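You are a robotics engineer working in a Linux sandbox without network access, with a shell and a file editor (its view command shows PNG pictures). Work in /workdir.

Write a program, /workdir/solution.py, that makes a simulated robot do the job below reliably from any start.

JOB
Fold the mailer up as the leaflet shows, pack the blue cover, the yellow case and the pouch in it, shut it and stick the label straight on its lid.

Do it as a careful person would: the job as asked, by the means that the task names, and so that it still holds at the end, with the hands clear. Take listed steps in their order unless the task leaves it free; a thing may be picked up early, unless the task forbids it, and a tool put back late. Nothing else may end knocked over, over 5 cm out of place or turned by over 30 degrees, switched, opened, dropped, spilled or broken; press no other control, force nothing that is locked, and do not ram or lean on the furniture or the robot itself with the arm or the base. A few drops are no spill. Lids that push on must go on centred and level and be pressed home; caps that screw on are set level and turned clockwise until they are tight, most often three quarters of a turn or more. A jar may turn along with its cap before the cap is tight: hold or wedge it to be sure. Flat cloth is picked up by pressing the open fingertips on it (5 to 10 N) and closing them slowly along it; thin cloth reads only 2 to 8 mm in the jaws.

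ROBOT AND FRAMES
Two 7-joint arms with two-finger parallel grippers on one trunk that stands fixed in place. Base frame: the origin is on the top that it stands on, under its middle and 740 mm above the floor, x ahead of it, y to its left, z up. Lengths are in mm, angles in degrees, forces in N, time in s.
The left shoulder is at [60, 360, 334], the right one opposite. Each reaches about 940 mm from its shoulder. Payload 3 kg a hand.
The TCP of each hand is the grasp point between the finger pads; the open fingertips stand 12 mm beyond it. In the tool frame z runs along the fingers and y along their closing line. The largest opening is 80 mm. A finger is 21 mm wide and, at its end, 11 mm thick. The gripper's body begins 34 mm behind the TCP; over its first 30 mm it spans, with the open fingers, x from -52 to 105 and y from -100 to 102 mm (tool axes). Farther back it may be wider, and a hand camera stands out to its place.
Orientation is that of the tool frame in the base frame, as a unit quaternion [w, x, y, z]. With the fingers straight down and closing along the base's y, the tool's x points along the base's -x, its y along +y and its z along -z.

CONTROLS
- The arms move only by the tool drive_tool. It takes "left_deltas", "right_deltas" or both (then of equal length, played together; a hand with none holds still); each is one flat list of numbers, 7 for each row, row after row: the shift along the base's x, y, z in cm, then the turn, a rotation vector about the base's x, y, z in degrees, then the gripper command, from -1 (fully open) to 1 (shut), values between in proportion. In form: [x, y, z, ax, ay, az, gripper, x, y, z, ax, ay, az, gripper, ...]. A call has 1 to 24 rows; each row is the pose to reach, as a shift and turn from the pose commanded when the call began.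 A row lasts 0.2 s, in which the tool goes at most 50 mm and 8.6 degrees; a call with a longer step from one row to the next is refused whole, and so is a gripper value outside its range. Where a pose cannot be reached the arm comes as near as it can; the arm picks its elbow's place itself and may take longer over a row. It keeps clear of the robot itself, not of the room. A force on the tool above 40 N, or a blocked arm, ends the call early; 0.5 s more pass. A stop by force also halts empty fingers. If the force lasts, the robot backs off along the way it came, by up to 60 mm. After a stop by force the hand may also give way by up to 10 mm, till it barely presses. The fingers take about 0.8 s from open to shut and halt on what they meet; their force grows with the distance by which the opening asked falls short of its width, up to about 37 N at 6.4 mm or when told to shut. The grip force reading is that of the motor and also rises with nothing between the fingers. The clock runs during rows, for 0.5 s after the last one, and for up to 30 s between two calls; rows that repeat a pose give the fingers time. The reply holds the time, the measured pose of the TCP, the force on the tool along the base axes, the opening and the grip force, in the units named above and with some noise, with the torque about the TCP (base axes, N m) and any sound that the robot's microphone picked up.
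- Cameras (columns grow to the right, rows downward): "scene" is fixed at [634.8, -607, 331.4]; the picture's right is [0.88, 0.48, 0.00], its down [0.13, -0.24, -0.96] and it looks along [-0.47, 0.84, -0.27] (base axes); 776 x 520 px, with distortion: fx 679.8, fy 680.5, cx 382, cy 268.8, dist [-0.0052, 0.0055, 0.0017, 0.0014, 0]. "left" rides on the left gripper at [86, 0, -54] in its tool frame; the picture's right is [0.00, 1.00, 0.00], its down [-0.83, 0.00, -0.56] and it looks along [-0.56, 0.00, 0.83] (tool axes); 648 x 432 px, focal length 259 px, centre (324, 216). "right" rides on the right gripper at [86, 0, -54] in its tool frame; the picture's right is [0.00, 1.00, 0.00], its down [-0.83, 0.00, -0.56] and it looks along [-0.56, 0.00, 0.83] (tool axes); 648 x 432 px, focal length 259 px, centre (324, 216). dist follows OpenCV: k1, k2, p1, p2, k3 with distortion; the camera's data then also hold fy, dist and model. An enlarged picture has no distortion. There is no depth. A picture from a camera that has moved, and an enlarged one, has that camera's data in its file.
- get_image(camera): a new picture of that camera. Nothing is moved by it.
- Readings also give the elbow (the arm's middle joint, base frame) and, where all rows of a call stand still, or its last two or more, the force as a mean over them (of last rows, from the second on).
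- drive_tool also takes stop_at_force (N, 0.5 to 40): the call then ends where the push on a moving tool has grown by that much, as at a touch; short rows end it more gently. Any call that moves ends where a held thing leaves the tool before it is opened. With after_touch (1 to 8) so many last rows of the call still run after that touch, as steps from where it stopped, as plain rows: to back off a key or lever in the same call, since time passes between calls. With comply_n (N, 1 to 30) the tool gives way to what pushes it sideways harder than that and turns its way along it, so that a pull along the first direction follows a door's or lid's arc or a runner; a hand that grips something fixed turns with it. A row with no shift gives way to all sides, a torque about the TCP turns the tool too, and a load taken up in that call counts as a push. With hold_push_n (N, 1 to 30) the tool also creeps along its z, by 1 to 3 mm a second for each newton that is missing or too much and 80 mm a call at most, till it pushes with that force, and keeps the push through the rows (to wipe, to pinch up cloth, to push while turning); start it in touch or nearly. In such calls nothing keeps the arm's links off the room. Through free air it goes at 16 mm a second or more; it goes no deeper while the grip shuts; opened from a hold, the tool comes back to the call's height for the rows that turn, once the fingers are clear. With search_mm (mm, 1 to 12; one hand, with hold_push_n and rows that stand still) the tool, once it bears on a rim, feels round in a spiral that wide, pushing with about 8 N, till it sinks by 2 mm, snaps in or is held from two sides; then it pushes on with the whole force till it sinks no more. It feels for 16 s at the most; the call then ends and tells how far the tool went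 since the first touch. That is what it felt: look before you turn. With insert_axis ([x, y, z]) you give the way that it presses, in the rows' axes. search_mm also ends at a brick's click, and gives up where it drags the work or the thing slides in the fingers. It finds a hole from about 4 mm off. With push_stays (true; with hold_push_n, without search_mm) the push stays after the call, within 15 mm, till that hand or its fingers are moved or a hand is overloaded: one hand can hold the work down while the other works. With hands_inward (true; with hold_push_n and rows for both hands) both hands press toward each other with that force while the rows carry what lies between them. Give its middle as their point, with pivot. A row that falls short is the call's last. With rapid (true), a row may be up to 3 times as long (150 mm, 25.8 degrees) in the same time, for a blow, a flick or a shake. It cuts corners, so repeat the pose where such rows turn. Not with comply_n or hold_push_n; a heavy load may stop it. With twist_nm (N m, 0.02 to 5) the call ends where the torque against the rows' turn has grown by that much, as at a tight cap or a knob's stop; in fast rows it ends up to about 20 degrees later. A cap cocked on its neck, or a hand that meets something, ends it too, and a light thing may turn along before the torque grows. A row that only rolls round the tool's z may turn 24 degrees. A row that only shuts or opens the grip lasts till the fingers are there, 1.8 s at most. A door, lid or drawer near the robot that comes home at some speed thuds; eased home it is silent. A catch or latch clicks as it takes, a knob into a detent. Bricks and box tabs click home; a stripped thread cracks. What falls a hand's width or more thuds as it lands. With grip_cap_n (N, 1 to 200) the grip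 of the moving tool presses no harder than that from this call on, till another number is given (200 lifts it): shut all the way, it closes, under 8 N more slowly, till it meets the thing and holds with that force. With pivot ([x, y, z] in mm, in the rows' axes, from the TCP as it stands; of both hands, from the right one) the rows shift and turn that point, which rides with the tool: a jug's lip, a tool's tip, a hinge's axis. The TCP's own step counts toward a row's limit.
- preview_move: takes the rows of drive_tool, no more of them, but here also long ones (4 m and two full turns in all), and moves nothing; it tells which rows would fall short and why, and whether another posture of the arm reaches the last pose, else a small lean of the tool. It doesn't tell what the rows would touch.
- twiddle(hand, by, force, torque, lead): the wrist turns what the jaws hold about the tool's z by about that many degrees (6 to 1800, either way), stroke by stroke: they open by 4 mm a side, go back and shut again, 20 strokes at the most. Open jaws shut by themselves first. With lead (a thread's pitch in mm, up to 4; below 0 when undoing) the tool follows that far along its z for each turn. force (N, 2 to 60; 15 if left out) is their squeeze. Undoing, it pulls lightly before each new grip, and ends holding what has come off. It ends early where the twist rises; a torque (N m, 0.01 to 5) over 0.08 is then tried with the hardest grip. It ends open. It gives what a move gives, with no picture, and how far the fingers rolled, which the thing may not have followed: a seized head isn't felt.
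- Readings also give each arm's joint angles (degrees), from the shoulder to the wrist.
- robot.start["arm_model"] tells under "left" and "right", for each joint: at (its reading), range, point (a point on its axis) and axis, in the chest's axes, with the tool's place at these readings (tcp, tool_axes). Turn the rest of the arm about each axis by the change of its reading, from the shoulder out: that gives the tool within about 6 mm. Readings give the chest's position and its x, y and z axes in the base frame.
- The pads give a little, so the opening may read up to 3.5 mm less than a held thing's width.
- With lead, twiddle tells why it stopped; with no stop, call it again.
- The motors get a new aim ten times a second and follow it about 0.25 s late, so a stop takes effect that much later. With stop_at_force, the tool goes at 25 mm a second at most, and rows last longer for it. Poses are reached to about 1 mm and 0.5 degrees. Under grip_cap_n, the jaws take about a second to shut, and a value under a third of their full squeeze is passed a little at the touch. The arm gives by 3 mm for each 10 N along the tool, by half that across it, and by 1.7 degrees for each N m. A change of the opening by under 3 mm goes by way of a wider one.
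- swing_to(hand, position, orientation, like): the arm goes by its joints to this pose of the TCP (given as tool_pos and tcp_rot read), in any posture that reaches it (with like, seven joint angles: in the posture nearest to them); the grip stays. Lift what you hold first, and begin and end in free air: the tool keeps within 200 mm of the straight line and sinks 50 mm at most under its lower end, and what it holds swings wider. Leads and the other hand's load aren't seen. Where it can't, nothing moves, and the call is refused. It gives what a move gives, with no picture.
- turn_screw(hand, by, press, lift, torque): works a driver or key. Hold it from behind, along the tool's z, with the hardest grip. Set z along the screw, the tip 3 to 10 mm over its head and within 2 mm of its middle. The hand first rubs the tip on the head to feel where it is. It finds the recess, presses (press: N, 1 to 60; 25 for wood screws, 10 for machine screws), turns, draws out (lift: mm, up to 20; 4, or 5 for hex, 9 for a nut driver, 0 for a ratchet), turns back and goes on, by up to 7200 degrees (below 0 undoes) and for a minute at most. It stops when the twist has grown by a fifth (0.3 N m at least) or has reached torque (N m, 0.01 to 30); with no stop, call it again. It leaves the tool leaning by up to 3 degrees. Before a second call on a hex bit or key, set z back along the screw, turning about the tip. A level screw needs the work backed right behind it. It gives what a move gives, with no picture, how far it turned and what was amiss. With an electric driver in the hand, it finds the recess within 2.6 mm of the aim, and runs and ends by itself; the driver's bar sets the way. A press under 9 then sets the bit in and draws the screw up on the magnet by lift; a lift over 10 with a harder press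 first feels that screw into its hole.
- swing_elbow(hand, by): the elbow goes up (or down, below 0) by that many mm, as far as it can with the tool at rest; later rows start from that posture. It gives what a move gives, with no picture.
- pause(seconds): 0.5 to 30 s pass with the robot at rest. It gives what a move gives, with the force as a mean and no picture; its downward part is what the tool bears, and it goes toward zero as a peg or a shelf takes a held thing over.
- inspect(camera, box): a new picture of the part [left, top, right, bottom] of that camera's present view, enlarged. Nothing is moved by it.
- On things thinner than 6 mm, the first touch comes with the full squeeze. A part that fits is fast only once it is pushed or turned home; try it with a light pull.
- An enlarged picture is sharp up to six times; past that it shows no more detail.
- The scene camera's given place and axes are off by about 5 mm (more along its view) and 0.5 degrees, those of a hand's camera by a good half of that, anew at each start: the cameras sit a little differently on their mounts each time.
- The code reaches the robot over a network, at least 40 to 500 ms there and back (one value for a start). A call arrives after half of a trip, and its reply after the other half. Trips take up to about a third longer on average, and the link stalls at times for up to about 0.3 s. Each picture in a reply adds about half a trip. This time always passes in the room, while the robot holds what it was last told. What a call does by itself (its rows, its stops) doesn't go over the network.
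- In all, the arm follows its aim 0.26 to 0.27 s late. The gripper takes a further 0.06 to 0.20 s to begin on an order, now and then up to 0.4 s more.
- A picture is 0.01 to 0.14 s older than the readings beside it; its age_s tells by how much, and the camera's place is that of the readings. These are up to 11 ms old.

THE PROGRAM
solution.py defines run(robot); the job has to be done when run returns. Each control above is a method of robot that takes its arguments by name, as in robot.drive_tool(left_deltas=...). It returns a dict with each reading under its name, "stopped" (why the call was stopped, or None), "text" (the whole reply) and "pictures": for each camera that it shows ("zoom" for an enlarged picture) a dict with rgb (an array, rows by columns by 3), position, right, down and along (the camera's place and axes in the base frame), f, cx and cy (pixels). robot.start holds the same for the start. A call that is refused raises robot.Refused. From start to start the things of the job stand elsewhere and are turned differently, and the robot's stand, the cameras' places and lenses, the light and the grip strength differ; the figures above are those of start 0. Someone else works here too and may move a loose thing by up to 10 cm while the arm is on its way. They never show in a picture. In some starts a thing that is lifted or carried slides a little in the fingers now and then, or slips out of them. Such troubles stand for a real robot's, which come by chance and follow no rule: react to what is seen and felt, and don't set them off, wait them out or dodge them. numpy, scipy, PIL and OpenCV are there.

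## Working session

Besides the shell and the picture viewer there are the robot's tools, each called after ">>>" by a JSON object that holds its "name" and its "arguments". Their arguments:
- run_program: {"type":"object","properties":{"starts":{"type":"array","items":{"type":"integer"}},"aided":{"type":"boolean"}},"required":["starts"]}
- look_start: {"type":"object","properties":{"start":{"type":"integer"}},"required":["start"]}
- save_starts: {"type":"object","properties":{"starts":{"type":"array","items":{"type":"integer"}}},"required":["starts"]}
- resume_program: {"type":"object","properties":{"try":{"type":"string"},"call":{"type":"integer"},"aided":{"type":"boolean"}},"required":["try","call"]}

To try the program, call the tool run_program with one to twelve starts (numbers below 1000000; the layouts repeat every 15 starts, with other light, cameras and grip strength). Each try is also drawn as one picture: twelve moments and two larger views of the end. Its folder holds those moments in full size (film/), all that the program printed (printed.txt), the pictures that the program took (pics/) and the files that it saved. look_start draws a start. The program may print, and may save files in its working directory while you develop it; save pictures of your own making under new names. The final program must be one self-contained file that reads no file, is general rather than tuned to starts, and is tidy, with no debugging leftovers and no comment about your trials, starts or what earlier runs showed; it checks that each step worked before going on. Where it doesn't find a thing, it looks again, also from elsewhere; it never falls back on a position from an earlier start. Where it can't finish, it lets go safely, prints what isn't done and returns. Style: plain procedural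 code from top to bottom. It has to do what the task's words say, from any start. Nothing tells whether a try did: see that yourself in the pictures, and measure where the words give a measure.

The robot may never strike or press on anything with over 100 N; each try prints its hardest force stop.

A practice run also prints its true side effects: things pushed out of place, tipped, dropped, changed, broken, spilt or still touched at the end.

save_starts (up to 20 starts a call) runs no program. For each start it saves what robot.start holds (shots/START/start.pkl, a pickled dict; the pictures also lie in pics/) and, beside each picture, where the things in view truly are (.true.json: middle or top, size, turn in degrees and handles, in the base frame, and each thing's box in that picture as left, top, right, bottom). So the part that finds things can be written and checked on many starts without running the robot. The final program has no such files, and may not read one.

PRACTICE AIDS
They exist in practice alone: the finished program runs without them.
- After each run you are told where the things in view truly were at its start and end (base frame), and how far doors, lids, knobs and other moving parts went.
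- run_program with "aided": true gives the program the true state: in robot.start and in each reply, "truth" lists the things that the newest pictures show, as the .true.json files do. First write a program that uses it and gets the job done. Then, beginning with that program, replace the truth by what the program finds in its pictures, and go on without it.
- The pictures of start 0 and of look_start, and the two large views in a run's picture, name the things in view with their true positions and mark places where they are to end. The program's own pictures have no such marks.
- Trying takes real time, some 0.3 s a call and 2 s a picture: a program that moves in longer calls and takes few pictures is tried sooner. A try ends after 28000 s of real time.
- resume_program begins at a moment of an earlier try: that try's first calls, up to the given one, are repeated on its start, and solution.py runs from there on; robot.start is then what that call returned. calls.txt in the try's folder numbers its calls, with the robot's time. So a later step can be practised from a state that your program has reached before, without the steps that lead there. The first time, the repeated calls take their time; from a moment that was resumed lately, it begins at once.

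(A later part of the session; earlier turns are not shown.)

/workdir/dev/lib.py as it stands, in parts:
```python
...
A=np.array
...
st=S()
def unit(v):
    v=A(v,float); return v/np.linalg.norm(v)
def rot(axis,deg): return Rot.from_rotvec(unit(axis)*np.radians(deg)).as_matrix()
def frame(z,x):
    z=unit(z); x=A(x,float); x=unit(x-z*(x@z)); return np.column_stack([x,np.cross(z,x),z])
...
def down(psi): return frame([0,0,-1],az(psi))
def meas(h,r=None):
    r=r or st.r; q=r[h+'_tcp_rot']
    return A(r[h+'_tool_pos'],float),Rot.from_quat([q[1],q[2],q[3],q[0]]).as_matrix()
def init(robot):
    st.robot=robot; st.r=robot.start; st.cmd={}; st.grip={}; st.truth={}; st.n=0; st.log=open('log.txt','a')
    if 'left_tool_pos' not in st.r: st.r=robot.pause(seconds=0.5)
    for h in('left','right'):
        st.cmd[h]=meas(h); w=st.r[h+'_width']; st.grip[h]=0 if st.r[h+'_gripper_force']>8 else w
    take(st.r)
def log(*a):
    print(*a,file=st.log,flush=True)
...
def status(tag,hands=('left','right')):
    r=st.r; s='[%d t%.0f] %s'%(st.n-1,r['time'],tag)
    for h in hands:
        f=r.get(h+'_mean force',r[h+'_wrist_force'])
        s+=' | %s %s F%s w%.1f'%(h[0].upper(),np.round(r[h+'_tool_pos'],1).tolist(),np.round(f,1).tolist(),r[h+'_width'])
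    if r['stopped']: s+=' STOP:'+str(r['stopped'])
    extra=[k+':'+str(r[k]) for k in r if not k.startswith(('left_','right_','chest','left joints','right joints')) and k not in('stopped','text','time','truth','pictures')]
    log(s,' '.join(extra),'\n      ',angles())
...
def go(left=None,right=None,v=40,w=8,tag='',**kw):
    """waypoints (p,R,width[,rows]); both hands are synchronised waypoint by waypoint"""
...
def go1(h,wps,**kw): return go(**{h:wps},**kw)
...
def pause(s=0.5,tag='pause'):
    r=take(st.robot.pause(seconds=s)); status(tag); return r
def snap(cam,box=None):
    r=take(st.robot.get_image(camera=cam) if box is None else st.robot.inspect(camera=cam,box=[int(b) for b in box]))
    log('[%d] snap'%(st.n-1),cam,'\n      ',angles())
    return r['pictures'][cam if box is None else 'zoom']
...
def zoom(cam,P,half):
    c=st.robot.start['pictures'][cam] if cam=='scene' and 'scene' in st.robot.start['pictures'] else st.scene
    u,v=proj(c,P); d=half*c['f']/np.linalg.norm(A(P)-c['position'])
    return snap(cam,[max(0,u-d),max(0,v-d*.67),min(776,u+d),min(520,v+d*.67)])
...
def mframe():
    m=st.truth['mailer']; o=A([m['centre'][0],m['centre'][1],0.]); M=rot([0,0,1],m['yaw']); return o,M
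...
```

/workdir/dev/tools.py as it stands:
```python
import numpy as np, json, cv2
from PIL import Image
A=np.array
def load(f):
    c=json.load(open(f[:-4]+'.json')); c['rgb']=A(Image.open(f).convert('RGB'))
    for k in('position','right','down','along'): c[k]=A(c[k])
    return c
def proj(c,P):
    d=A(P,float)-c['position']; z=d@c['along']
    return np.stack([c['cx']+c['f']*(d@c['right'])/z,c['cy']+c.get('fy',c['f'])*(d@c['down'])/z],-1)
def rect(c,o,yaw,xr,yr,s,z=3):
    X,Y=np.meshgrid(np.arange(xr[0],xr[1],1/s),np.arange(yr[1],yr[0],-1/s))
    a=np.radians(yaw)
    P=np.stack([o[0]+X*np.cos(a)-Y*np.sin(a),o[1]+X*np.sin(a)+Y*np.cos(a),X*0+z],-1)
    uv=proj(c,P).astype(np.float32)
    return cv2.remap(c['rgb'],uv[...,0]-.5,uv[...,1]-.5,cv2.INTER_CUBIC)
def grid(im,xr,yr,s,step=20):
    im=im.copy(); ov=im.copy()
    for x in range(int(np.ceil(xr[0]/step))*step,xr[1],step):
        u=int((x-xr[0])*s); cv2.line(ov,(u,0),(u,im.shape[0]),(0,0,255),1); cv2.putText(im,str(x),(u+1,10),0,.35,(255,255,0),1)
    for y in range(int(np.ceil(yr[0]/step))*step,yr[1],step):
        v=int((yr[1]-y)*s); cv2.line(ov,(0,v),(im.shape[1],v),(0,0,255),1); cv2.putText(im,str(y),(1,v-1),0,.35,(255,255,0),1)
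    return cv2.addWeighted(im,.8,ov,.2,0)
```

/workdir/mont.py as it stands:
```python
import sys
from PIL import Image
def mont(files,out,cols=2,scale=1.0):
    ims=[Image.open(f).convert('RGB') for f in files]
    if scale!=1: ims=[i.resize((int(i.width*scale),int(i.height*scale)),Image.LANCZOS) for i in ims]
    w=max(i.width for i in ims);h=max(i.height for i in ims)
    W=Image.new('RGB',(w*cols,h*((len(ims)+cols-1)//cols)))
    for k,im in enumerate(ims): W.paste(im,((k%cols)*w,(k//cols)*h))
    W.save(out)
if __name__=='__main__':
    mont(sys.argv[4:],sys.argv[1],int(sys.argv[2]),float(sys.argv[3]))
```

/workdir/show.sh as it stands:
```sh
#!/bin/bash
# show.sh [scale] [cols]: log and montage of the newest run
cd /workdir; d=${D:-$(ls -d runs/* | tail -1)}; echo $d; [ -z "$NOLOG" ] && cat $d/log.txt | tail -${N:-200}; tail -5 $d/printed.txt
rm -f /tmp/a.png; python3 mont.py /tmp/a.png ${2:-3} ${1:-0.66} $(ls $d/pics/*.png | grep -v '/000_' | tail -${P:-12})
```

```bash
cd /workdir; ./show.sh 1 2 | sed 's/| L [^|]*//; s/ [bf]w=.*//; s/STOP.*/STOP/' | paste - - | cut -c1-190 | uniq
```

```text
runs/011_start1	[1 t7]  | R [202.6, 233.2, 25.1] F[0.2, -0.5, -0.3] w0.0  
       M[221, 233, 2] y92 t0	[2 t9]  | R [201.4, 233.5, 18.4] F[0.3, -0.5, 0.8] w0.0 STOP
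       M[221, 233, 2] y92 t0	[3 t10]  | R [201.1, 233.3, 18.2] F[-0.7, -2.2, 4.7] w0.0  
       M[220, 233, 2] y92 t0	[4 t12] pause | R [201.1, 233.3, 18.2] F[0.1, -1.4, 5.0] w0.0  
       M[220, 233, 2] y92 t0	[5 t14] ytilt | R [216.6, 233.3, 18.3] F[-2.8, 0.6, 6.4] w0.0  
       M[229, 235, 2] y92 t0	[6 t16] pause | R [216.6, 233.3, 18.2] F[-2.5, -0.3, 5.9] w0.0  
       M[229, 235, 2] y92 t0	[7 t17]  | R [217.3, 232.6, 56.2] F[0.7, 0.2, -0.2] w0.0  
       M[229, 235, 2] y92 t0	[8 t18]  | R [209.1, 234.0, 25.6] F[0.2, 0.1, 0.3] w60.6  
       M[229, 235, 2] y92 t0	[9 t20]  | R [208.6, 234.6, 18.3] F[0.1, 0.2, -0.1] w60.5 STOP
       M[229, 235, 2] y92 t0	[10 t22]  | R [208.8, 234.9, 18.2] F[-1.4, -1.3, 4.6] w60.5  
       M[230, 235, 2] y92 t0	[11 t23] pause | R [208.9, 234.9, 18.1] F[-0.2, -0.9, 4.6] w60.5  
       M[230, 235, 2] y92 t0	[12 t25] ytilt open | R [223.3, 234.1, 18.3] F[-3.0, -0.6, 7.3] w60.4  
       M[236, 236, 2] y93 t0	[13 t27] pause | R [223.7, 233.8, 18.2] F[-2.5, -0.3, 6.1] w60.6  
       M[237, 236, 2] y93 t0	[14 t28]  | R [224.1, 233.7, 54.8] F[0.3, 0.2, -0.6] w60.3  
       M[237, 235, 2] y93 t0	[15 t30]  | R [216.6, 234.2, 25.5] F[0.8, -0.1, 0.4] w0.2  
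       M[237, 235, 2] y93 t0	[16 t32]  | R [216.9, 233.5, 18.3] F[-0.1, -0.4, 0.3] w0.2 STOP
       M[237, 235, 2] y93 t0	[17 t33]  | R [217.1, 233.6, 17.8] F[-1.0, -1.9, 4.9] w0.2  
       M[237, 236, 2] y93 t0	[18 t34] pause | R [217.1, 233.7, 17.8] F[-0.3, -1.8, 4.9] w0.2  
       M[237, 236, 2] y93 t0	[19 t36] xtilt | R [232.8, 233.9, 17.8] F[-2.0, 2.1, 4.3] w0.2  
       M[245, 236, 2] y93 t0	[20 t38] pause | R [233.4, 233.6, 17.5] F[-2.0, 0.6, 6.0] w0.2  
       M[246, 236, 2] y92 t0	[21 t39]  | R [233.3, 233.0, 55.0] F[0.7, 0.1, 0.2] w0.2  
       M[246, 236, 2] y92 t0	[22 t41]  | R [225.2, 236.0, 23.6] F[-1.1, 0.0, 0.6] w0.2  
       M[246, 236, 2] y92 t0	[23 t43]  | R [225.8, 235.7, 15.1] F[-0.6, -1.1, 1.0] w0.2 STOP
       M[246, 236, 2] y92 t0	[24 t44]  | R [225.9, 234.7, 14.9] F[-1.4, -1.9, 5.7] w0.2  
       M[246, 236, 2] y92 t0	[25 t46] pause | R [225.9, 234.7, 14.9] F[-0.6, -1.6, 4.7] w0.2  
       M[246, 236, 2] y92 t0	[26 t48] vert | R [242.4, 235.9, 15.0] F[-3.4, -2.9, 11.9] w0.2  
       M[256, 238, 2] y92 t0	[27 t50] pause | R [242.5, 235.9, 15.0] F[-2.4, -0.9, 6.6] w0.2  
       M[256, 238, 2] y92 t0	[28 t51]  | R [242.3, 236.1, 52.8] F[-0.5, -0.2, -0.2] w0.2  
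       M[256, 238, 2] y92 t0	[29 t52]  | R [236.6, 237.3, 25.0] F[-0.6, 0.3, 0.2] w60.3  
       M[256, 238, 2] y92 t0	[30 t54]  | R [236.4, 237.0, 16.2] F[-0.6, -0.1, 0.2] w60.3 STOP
       M[256, 238, 2] y92 t0	[31 t56]  | R [236.0, 237.1, 16.1] F[-0.6, -1.1, 3.4] w60.4  
       M[256, 238, 2] y92 t0	[32 t57] pause | R [236.0, 237.1, 16.0] F[-0.2, -1.5, 4.5] w60.4  
       M[256, 238, 2] y92 t0	[33 t59] ytilt5 | R [251.8, 236.8, 15.8] F[-1.7, 0.1, 5.5] w59.6  
       M[262, 238, 2] y92 t0	[34 t61] pause | R [251.9, 236.8, 15.8] F[-2.3, 0.2, 5.8] w59.6  
       M[262, 238, 2] y92 t0	[35 t62]  | R [252.5, 236.6, 54.8] F[0.3, 0.0, 0.8] w60.0  
       M[262, 238, 2] y92 t0	[36 t64]  | R [450.7, 99.6, 200.8] F[1.2, -0.1, 0.1] w30.0  
       M[262, 238, 2] y92 t0	[37] snap right 
       M[262, 238, 2] y92 t0	[38] snap scene 
       M[262, 238, 2] y92 t0	
```

View /tmp/a.png

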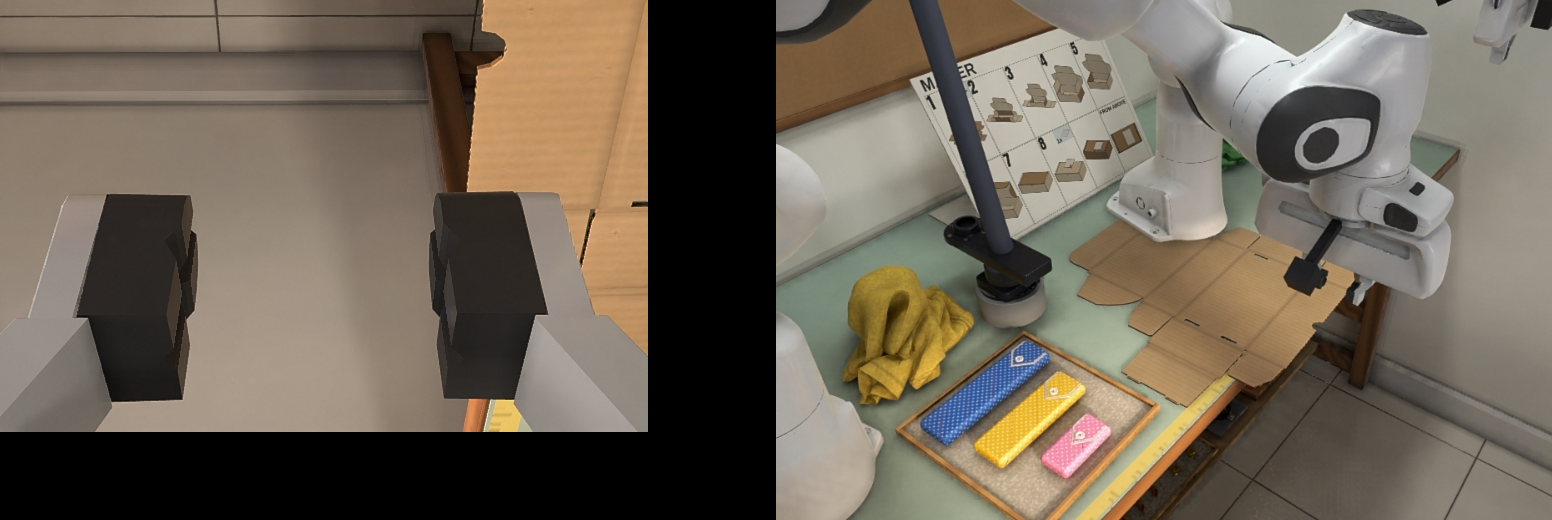

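```bash
cd /workdir
cat > solution.py <<'E'
import sys; sys.path.insert(0,'/workdir/dev')
from lib import *
def run(robot):
    init(robot)
    c=robot.start['pictures']['scene']; st.scene=c
    p=A([520,-150,200.]); d=p+A([0,0,60])-c['position']; a=np.degrees(np.arctan2(d[1],d[0]))
    for k,psi in enumerate((a+90,a+180)):
        go(right=[(p,down(psi),20)])
        pickle.dump(meas('right'),open(f'pose{k}.pkl','wb'))
        zoom('scene',p+A([0,0,75]),190)
    for b in ([230,170,330,237],): snap('scene',b)
    for h,tag in (('left','L'),):
      for (x,y) in ((300,200),(280,300),(250,150),(220,250),(300,400)):
        for R,n in ((down(180),'v180'),(down(90),'v90'),(rot([0,1,0],30)@down(180),'t30x'),(rot([-1,1,0],30)@down(135),'t30xy'),(rot([-1,0,0],30)@down(90),'t30y')):
            p0,R0=st.cmd[h]; rows=[]
            for q in (A([x+60,y,150.]),A([x,y,20.])): rows+=[*((q-p0)/10),*np.degrees(Rot.from_matrix(R@R0.T).as_rotvec()),1]
            log(x,y,n,robot.preview_move(left_deltas=[float(v) for v in rows])['text'][:260])
E
```

```text
(no output)
```

>>> {"name": "run_program", "arguments": {"starts": [0]}}

```text
start 0: the program ran to its end; ended at 22 s after 30 calls; force stops 0; side effects: none; picture: runs/012_start0/film.png
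truly, at the start (base frame, mm): mailer middle [231.0, 250.0, 2.0], turned 97.0 degrees; blue cover middle [275.0, -148.0, 14.0], turned -94.0 degrees; mailer inside top [227.0, 249.0, 3.0], turned 97.0 degrees; yellow case middle [198.0, -143.0, 14.0], turned -94.0 degrees; pouch middle [126.0, -138.0, 14.0], turned -94.0 degrees; label middle [174.0, 623.0, 75.0], turned 103.0 degrees; mailer right front ear middle [303.0, 391.0, 2.0], turned to -0.0 degrees (shut 90.0, open 0.0); mailer right inner wall middle [205.0, 457.0, 2.0], turned to 0.0 degrees (shut 90.0, open 0.0); mailer right wall top middle [209.0, 423.0, 2.0], turned to 0.0 degrees (shut 90.0, open 0.0); label feeder middle [137.0, 615.0, 38.0], turned 103.0 degrees; mailer right outer wall middle [214.0, 389.0, 2.0], turned to -0.0 degrees (shut 90.0, open 0.0); mailer left front ear middle [336.0, 131.0, 2.0], turned to -0.0 degrees (shut 90.0, open 0.0); mailer front wall middle [321.0, 261.0, 2.0], turned to 0.0 degrees (shut 90.0, open 0.0); mailer right back ear middle [126.0, 369.0, 2.0], turned to 0.0 degrees (shut 90.0, open 0.0); mailer left wall top middle [253.0, 76.0, 2.0], turned to 0.0 degrees (shut 90.0, open 0.0); mailer left inner wall middle [257.0, 42.0, 2.0], turned to 0.0 degrees (shut 90.0, open 0.0)
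truly, at the end (base frame, mm): mailer middle [231.0, 250.0, 2.0], turned 97.0 degrees; blue cover middle [275.0, -148.0, 14.0], turned -94.0 degrees; mailer inside top [227.0, 249.0, 3.0], turned 97.0 degrees; yellow case middle [198.0, -143.0, 14.0], turned -94.0 degrees; pouch middle [126.0, -138.0, 14.0], turned -94.0 degrees; mailer right front ear middle [303.0, 391.0, 2.0], turned to -0.0 degrees (shut 90.0, open 0.0); mailer right inner wall middle [205.0, 457.0, 2.0], turned to 0.0 degrees (shut 90.0, open 0.0); mailer right wall top middle [209.0, 423.0, 2.0], turned to 0.0 degrees (shut 90.0, open 0.0); label feeder middle [137.0, 615.0, 38.0], turned 103.0 degrees; mailer right outer wall middle [214.0, 389.0, 2.0], turned to -0.0 degrees (shut 90.0, open 0.0); order tray middle [203.0, -143.0, 6.0], turned -94.0 degrees; mailer front wall middle [321.0, 261.0, 2.0], turned to 0.0 degrees (shut 90.0, open 0.0); mailer left inner wall middle [257.0, 42.0, 2.0], turned to 0.0 degrees (shut 90.0, open 0.0); mailer right back ear middle [126.0, 369.0, 2.0], turned to 0.0 degrees (shut 90.0, open 0.0); mailer left front ear middle [336.0, 131.0, 2.0], turned to -0.0 degrees (shut 90.0, open 0.0); mailer left wall top middle [253.0, 76.0, 2.0], turned to 0.0 degrees (shut 90.0, open 0.0)
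truly, parts that move: mailer right front ear turns from 90 (shut) to 0 (open) degrees: -0 at the start, -0 to -0 on the way, -0 at the end; mailer right inner wall turns from 90 (shut) to 0 (open) degrees: 0 at the start, 0 to 0 on the way, 0 at the end; mailer right wall top turns from 90 (shut) to 0 (open) degrees: 0 at the start, 0 to 0 on the way, 0 at the end; mailer right outer wall turns from 90 (shut) to 0 (open) degrees: -0 at the start, -0 to -0 on the way, -0 at the end; mailer left front ear turns from 90 (shut) to 0 (open) degrees: -0 at the start, -0 to -0 on the way, -0 at the end; mailer front wall turns from 90 (shut) to 0 (open) degrees: 0 at the start, 0 to 0 on the way, 0 at the end; mailer right back ear turns from 90 (shut) to 0 (open) degrees: 0 at the start, 0 to 0 on the way, 0 at the end; mailer left wall top turns from 90 (shut) to 0 (open) degrees: 0 at the start, 0 to 0 on the way, 0 at the end
```

```bash
cd /workdir; d=$(ls -d runs/* | tail -1); cat $d/log.txt | sed 's/left hand would fall short: //; s/the arm would meet/MEET/g; s/another posture of the arm reaches the last pose/other/' | cut -c1-170; python3 - <<E
import sys,glob,pickle; sys.path.insert(0,'dev')
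from tools import *
fs=sorted(glob.glob('$d/pics/*zoom.png')); out=[]
for k in range(2):
    c=load(fs[k]); p,R=pickle.load(open('$d/pose%d.pkl'%k,'rb')); s=2.5
    U,Zz=np.meshgrid(np.arange(-130,130,1/s),np.arange(-230,30,1/s))
    P=p+U[...,None]*R[:,k]+Zz[...,None]*R[:,2]
    uv=proj(c,P).astype(np.float32); im=cv2.remap(c['rgb'],uv[...,0],uv[...,1],cv2.INTER_CUBIC)
    out.append(grid(im,(-130,130),(-30,230),s,20))
Image.fromarray(np.hstack(out)).save('/tmp/a.png')
E
```

```text
[1 t3]  | R [518.4, -150.8, 199.9] F[0.3, 0.4, 0.2] w20.0  
       
[2] snap scene 
       
[3 t8]  | R [519.5, -149.9, 200.6] F[-0.3, 0.7, 0.8] w20.0  
       
[4] snap scene 
       
[5] snap scene 
       
300 200 v180 every row is in reach
300 200 v90 every row is in reach
300 200 t30x every row is in reach
300 200 t30xy every row is in reach
300 200 t30y every row is in reach
280 300 v180 every row is in reach
280 300 v90 every row is in reach
280 300 t30x every row is in reach
280 300 t30xy every row is in reach
280 300 t30y every row is in reach
250 150 v180 every row is in reach
250 150 v90 every row is in reach
250 150 t30x every row is in reach
250 150 t30xy every row is in reach
250 150 t30y row 1, 2 (row 1: MEET the robot's body; short by 210.0 mm and 49.0 degrees; other)
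220 250 v180 row 1, 2 (row 1: MEET the robot's body; short by 156.0 mm and 0.0 degrees; other)
220 250 v90 row 1, 2 (row 1: MEET the robot's body; short by 158.0 mm and 45.0 degrees; no clear posture reaches the last pose from here; it does with the tool turned by 
220 250 t30x every row is in reach
220 250 t30xy row 2 (row 2: MEET the robot's body; short by 4.0 mm and 0.0 degrees; no clear posture reaches the last pose from here; it does with the tool turned by [-11
220 250 t30y row 1, 2 (row 1: joint 2, 4 at its end (1 is at the shoulder); short by 141.0 mm and 41.0 degrees; no clear posture reaches the last pose from here)
300 400 v180 every row is in reach
300 400 v90 every row is in reach
300 400 t30x every row is in reach
300 400 t30xy every row is in reach
300 400 t30y every row is in reach
```

View /tmp/a.png

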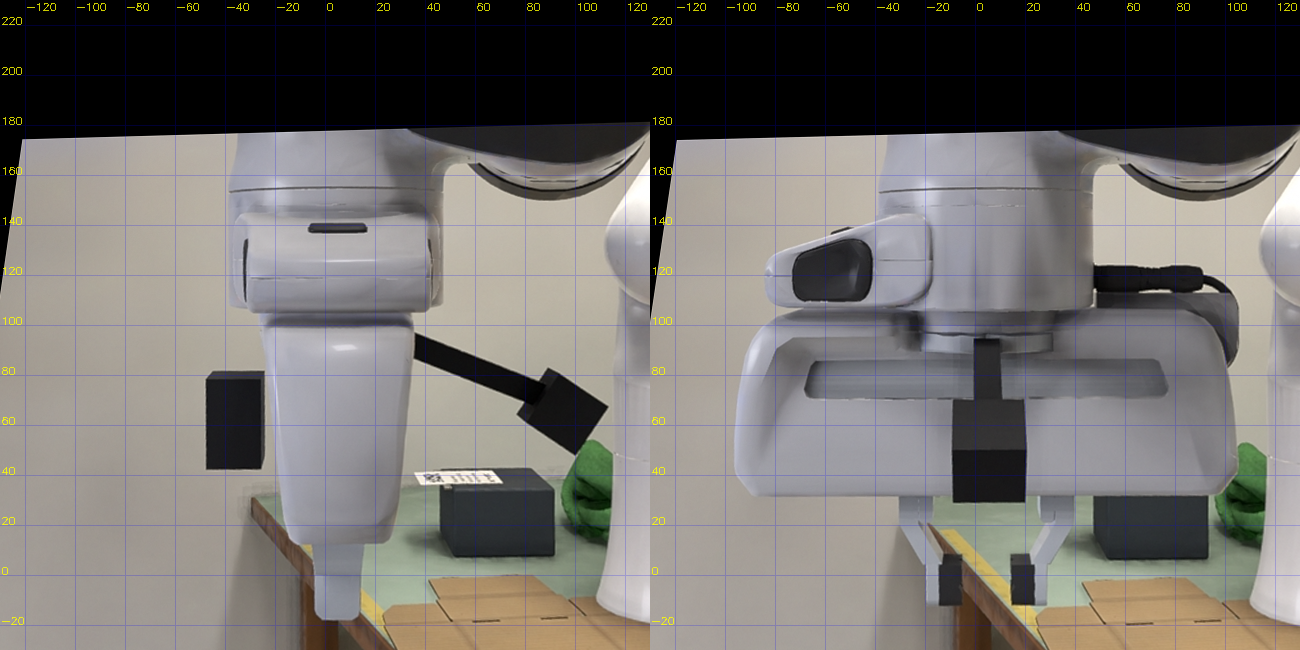

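```bash
cd /workdir
cat >> dev/lib.py <<'E'
Z=A([0,0,1.])
def touch(h,d,dist=15,f=3,v=3):
    p,R=st.cmd[h]; r=go1(h,[(p+unit(d)*dist,R)],v=v,stop_at_force=f,tag='touch'); return bool(r['stopped'])
def step(h,d,v=20,n=None,**kw):
    p,R=st.cmd[h]; return go1(h,[(p+A(d,float),R,None)+((n,) if n else ())],v=v,**kw)
E
sed -i "s/s+=' STOP:'+str(r\['stopped'\])/s+=' STOP:'+('touch' if 'as was asked' in r['stopped'] else r['stopped'][:150])/; s/'right joints'))/'right joints','stopped in','stops so far'))/" dev/lib.py
cat > solution.py <<'E'
import sys; sys.path.insert(0,'/workdir/dev')
from lib import *
def run(robot):
    init(robot); st.scene=robot.start['pictures']['scene']
    o,M=mframe(); X,Y,Z=M.T
    RL=frame(-Z-0.3*X,X); pl=o+20*X+15*Z
    go(left=[(pl+A([60,60,120]),RL,70),(pl+10*Z,RL,70)])
    touch('left',-Z); step('left',-5*Z,n=2)
    R=frame(-Z,-X); p=o-(238+10.5+8)*X+12*Z
    go(right=[(p+100*Z,R,0),(p+8*Z,R,0)])
    touch('right',-Z,f=2); step('right',.5*Z,n=2)
    touch('right',X,f=3,v=2); step('right',1*X,n=2); pause()
    for k in range(6):
        step('right',4*Z+(.3+k*.6)*X,v=2)
    zoom('scene',p+30*X,150)
    for k in range(3):
        step('right',5*Z+10*X,v=4)
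    zoom('scene',p+30*X,150)
E
```

```text
(no output)
```

>>> {"name": "run_program", "arguments": {"starts": [2], "aided": true}}

```text
start 2: the program ran to its end; ended at 28 s after 20 calls; force stops 0; side effects: none; picture: runs/013_start2/film.png
truly, at the start (base frame, mm): mailer middle [275.0, 225.0, 2.0], turned 102.0 degrees; blue cover middle [180.0, -182.0, 14.0], turned 89.0 degrees; mailer inside top [271.0, 224.0, 3.0], turned 102.0 degrees; yellow case middle [257.0, -183.0, 14.0], turned 89.0 degrees; pouch middle [330.0, -184.0, 14.0], turned 89.0 degrees; label middle [286.0, 633.0, 75.0], turned 123.0 degrees; mailer right front ear middle [334.0, 372.0, 2.0], turned to -0.0 degrees (shut 90.0, open 0.0); mailer front wall middle [363.0, 244.0, 2.0], turned to 0.0 degrees (shut 90.0, open 0.0); mailer right outer wall middle [245.0, 362.0, 2.0], turned to -0.0 degrees (shut 90.0, open 0.0); mailer right wall top middle [238.0, 396.0, 2.0], turned to 0.0 degrees (shut 90.0, open 0.0); label feeder middle [254.0, 612.0, 38.0], turned 123.0 degrees; mailer right inner wall middle [230.0, 429.0, 2.0], turned to 0.0 degrees (shut 90.0, open 0.0)
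truly, at the end (base frame, mm): mailer middle [271.0, 234.0, 2.0], turned 103.0 degrees; blue cover middle [180.0, -182.0, 14.0], turned 89.0 degrees; mailer inside top [267.0, 234.0, 3.0], turned 103.0 degrees; yellow case middle [257.0, -183.0, 14.0], turned 89.0 degrees; pouch middle [330.0, -184.0, 14.0], turned 89.0 degrees; label middle [286.0, 633.0, 75.0], turned 123.0 degrees; mailer left inner wall middle [317.0, 30.0, 2.0], turned to -0.0 degrees (shut 90.0, open 0.0); mailer left wall top middle [310.0, 64.0, 2.0], turned to -0.0 degrees (shut 90.0, open 0.0); mailer left outer wall middle [302.0, 98.0, 2.0], turned to 0.1 degrees (shut 90.0, open 0.0); mailer front wall middle [359.0, 254.0, 2.0], turned to 0.0 degrees (shut 90.0, open 0.0); mailer left back ear middle [213.0, 87.0, 2.0], turned to 0.0 degrees (shut 90.0, open 0.0); mailer left front ear middle [387.0, 126.0, 2.0], turned to 0.0 degrees (shut 90.0, open 0.0); mailer right front ear middle [329.0, 382.0, 2.0], turned to 0.0 degrees (shut 90.0, open 0.0); mailer left lid wing middle [122.0, 77.0, 2.0], turned to 0.0 degrees (shut 90.0, open 0.0); mailer back wall middle [182.0, 214.0, 2.0], turned to -0.0 degrees (shut 90.0, open 0.0); order tray middle [252.0, -183.0, 6.0], turned 89.0 degrees
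truly, parts that move: mailer right front ear turns from 90 (shut) to 0 (open) degrees: -0 at the start, -0 to -0 on the way, 0 at the end; mailer front wall turns from 90 (shut) to 0 (open) degrees: 0 at the start, 0 to 0 on the way, 0 at the end; mailer right outer wall turns from 90 (shut) to 0 (open) degrees: -0 at the start, -0 to -0 on the way, 0 at the end; mailer right wall top turns from 90 (shut) to 0 (open) degrees: 0 at the start, 0 to 0 on the way, -0 at the end; mailer right inner wall turns from 90 (shut) to 0 (open) degrees: 0 at the start, 0 to 0 on the way, -0 at the end; mailer right back ear turns from 90 (shut) to 0 (open) degrees: 0 at the start, 0 to 0 on the way, 0 at the end; mailer back wall turns from 90 (shut) to 0 (open) degrees: -0 at the start, -0 to -0 on the way, -0 at the end; mailer left front ear turns from 90 (shut) to 0 (open) degrees: -0 at the start, -0 to -0 on the way, 0 at the end
```

```bash
cd /workdir; ./show.sh 1 2 | sed -E 's/ [a-z]+=-?0//g' | paste - - | cut -c1-220 | uniq
```

```text
runs/013_start2	   resync left [ 61.2  60.2 111. ]
[1 t4]  | L [332.0, 304.8, 136.0] F[-0.9, -0.2, -0.7] w70.0 left hand out of reach, approached as far as the arm can:row 11 (row 11: joint 4 at its end (1 is at the shoulder); short by 35.0 mm and 0.0 degrees) 	       M[
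[2 t5] touch | L [331.2, 304.9, 120.3] F[0.1, 0.1, -0.3] w70.0  	       M[275, 225, 2] y102 t0
[3 t6]  | L [332.0, 305.3, 114.4] F[-0.3, 1.2, -0.2] w70.0  	       M[275, 225, 2] y102 t0
[4 t10]  | R [329.8, -26.4, 21.1] F[-0.7, 0.3, 0.2] w0.1  	       M[275, 225, 2] y102 t0
[5 t12] touch | R [330.2, -26.1, 11.9] F[-0.1, 0.2, 0.6] w0.1 STOP:touch  	       M[275, 225, 2] y102 t0
[6 t13]  | R [329.0, -26.3, 11.9] F[0.7, 0.4, 1.3] w0.1  	       M[275, 225, 2] y102 t0
[7 t15] touch | R [325.6, -11.1, 12.3] F[0.5, -0.2, 1.2] w0.1  	       M[272, 233, 2] y103 t0
[8 t16]  | R [324.7, -10.5, 12.3] F[-0.9, 0.3, -0.3] w0.1  	       M[271, 233, 2] y103 t0
[9 t17] pause | L [331.6, 305.0, 114.8] F[-0.1, 0.0, 0.1] w70.0 | R [324.7, -10.5, 12.3] F[-0.0, -0.1, -0.2] w0.1  	       M[271, 233, 2] y103 t0
[10 t18]  | R [324.5, -9.5, 15.9] F[-0.3, 0.4, 0.1] w0.1  	       M[271, 234, 2] y103 t0
[11 t19]  | R [324.9, -8.4, 20.5] F[-0.2, -0.2, 0.7] w0.1  	       M[271, 234, 2] y103 t0
[12 t20]  | R [324.7, -7.9, 23.6] F[0.0, 1.1, -0.1] w0.1  	       M[271, 234, 2] y103 t0
[13 t22]  | R [324.3, -5.1, 27.4] F[0.9, -0.2, -0.8] w0.1  	       M[271, 234, 2] y103 t0
[14 t23]  | R [323.4, -3.1, 31.5] F[1.4, -0.1, 0.8] w0.1  	       M[271, 234, 2] y103 t0
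[15 t24]  | R [323.2, 0.3, 35.4] F[0.6, -0.3, 0.3] w0.1  	       M[271, 234, 2] y103 t0
[16] snap scene 	       M[271, 234, 2] y103 t0
[17 t25]  | R [320.4, 10.2, 41.3] F[-0.1, -0.8, 0.5] w0.1  	       M[271, 234, 2] y103 t0
[18 t26]  | R [317.3, 20.5, 45.9] F[-0.1, -0.6, 0.2] w0.1  	       M[271, 234, 2] y103 t0
[19 t28]  | R [315.8, 29.8, 51.5] F[0.3, -0.2, -1.2] w0.1  	       M[271, 234, 2] y103 t0
[20] snap scene 	       M[271, 234, 2] y103 t0
```

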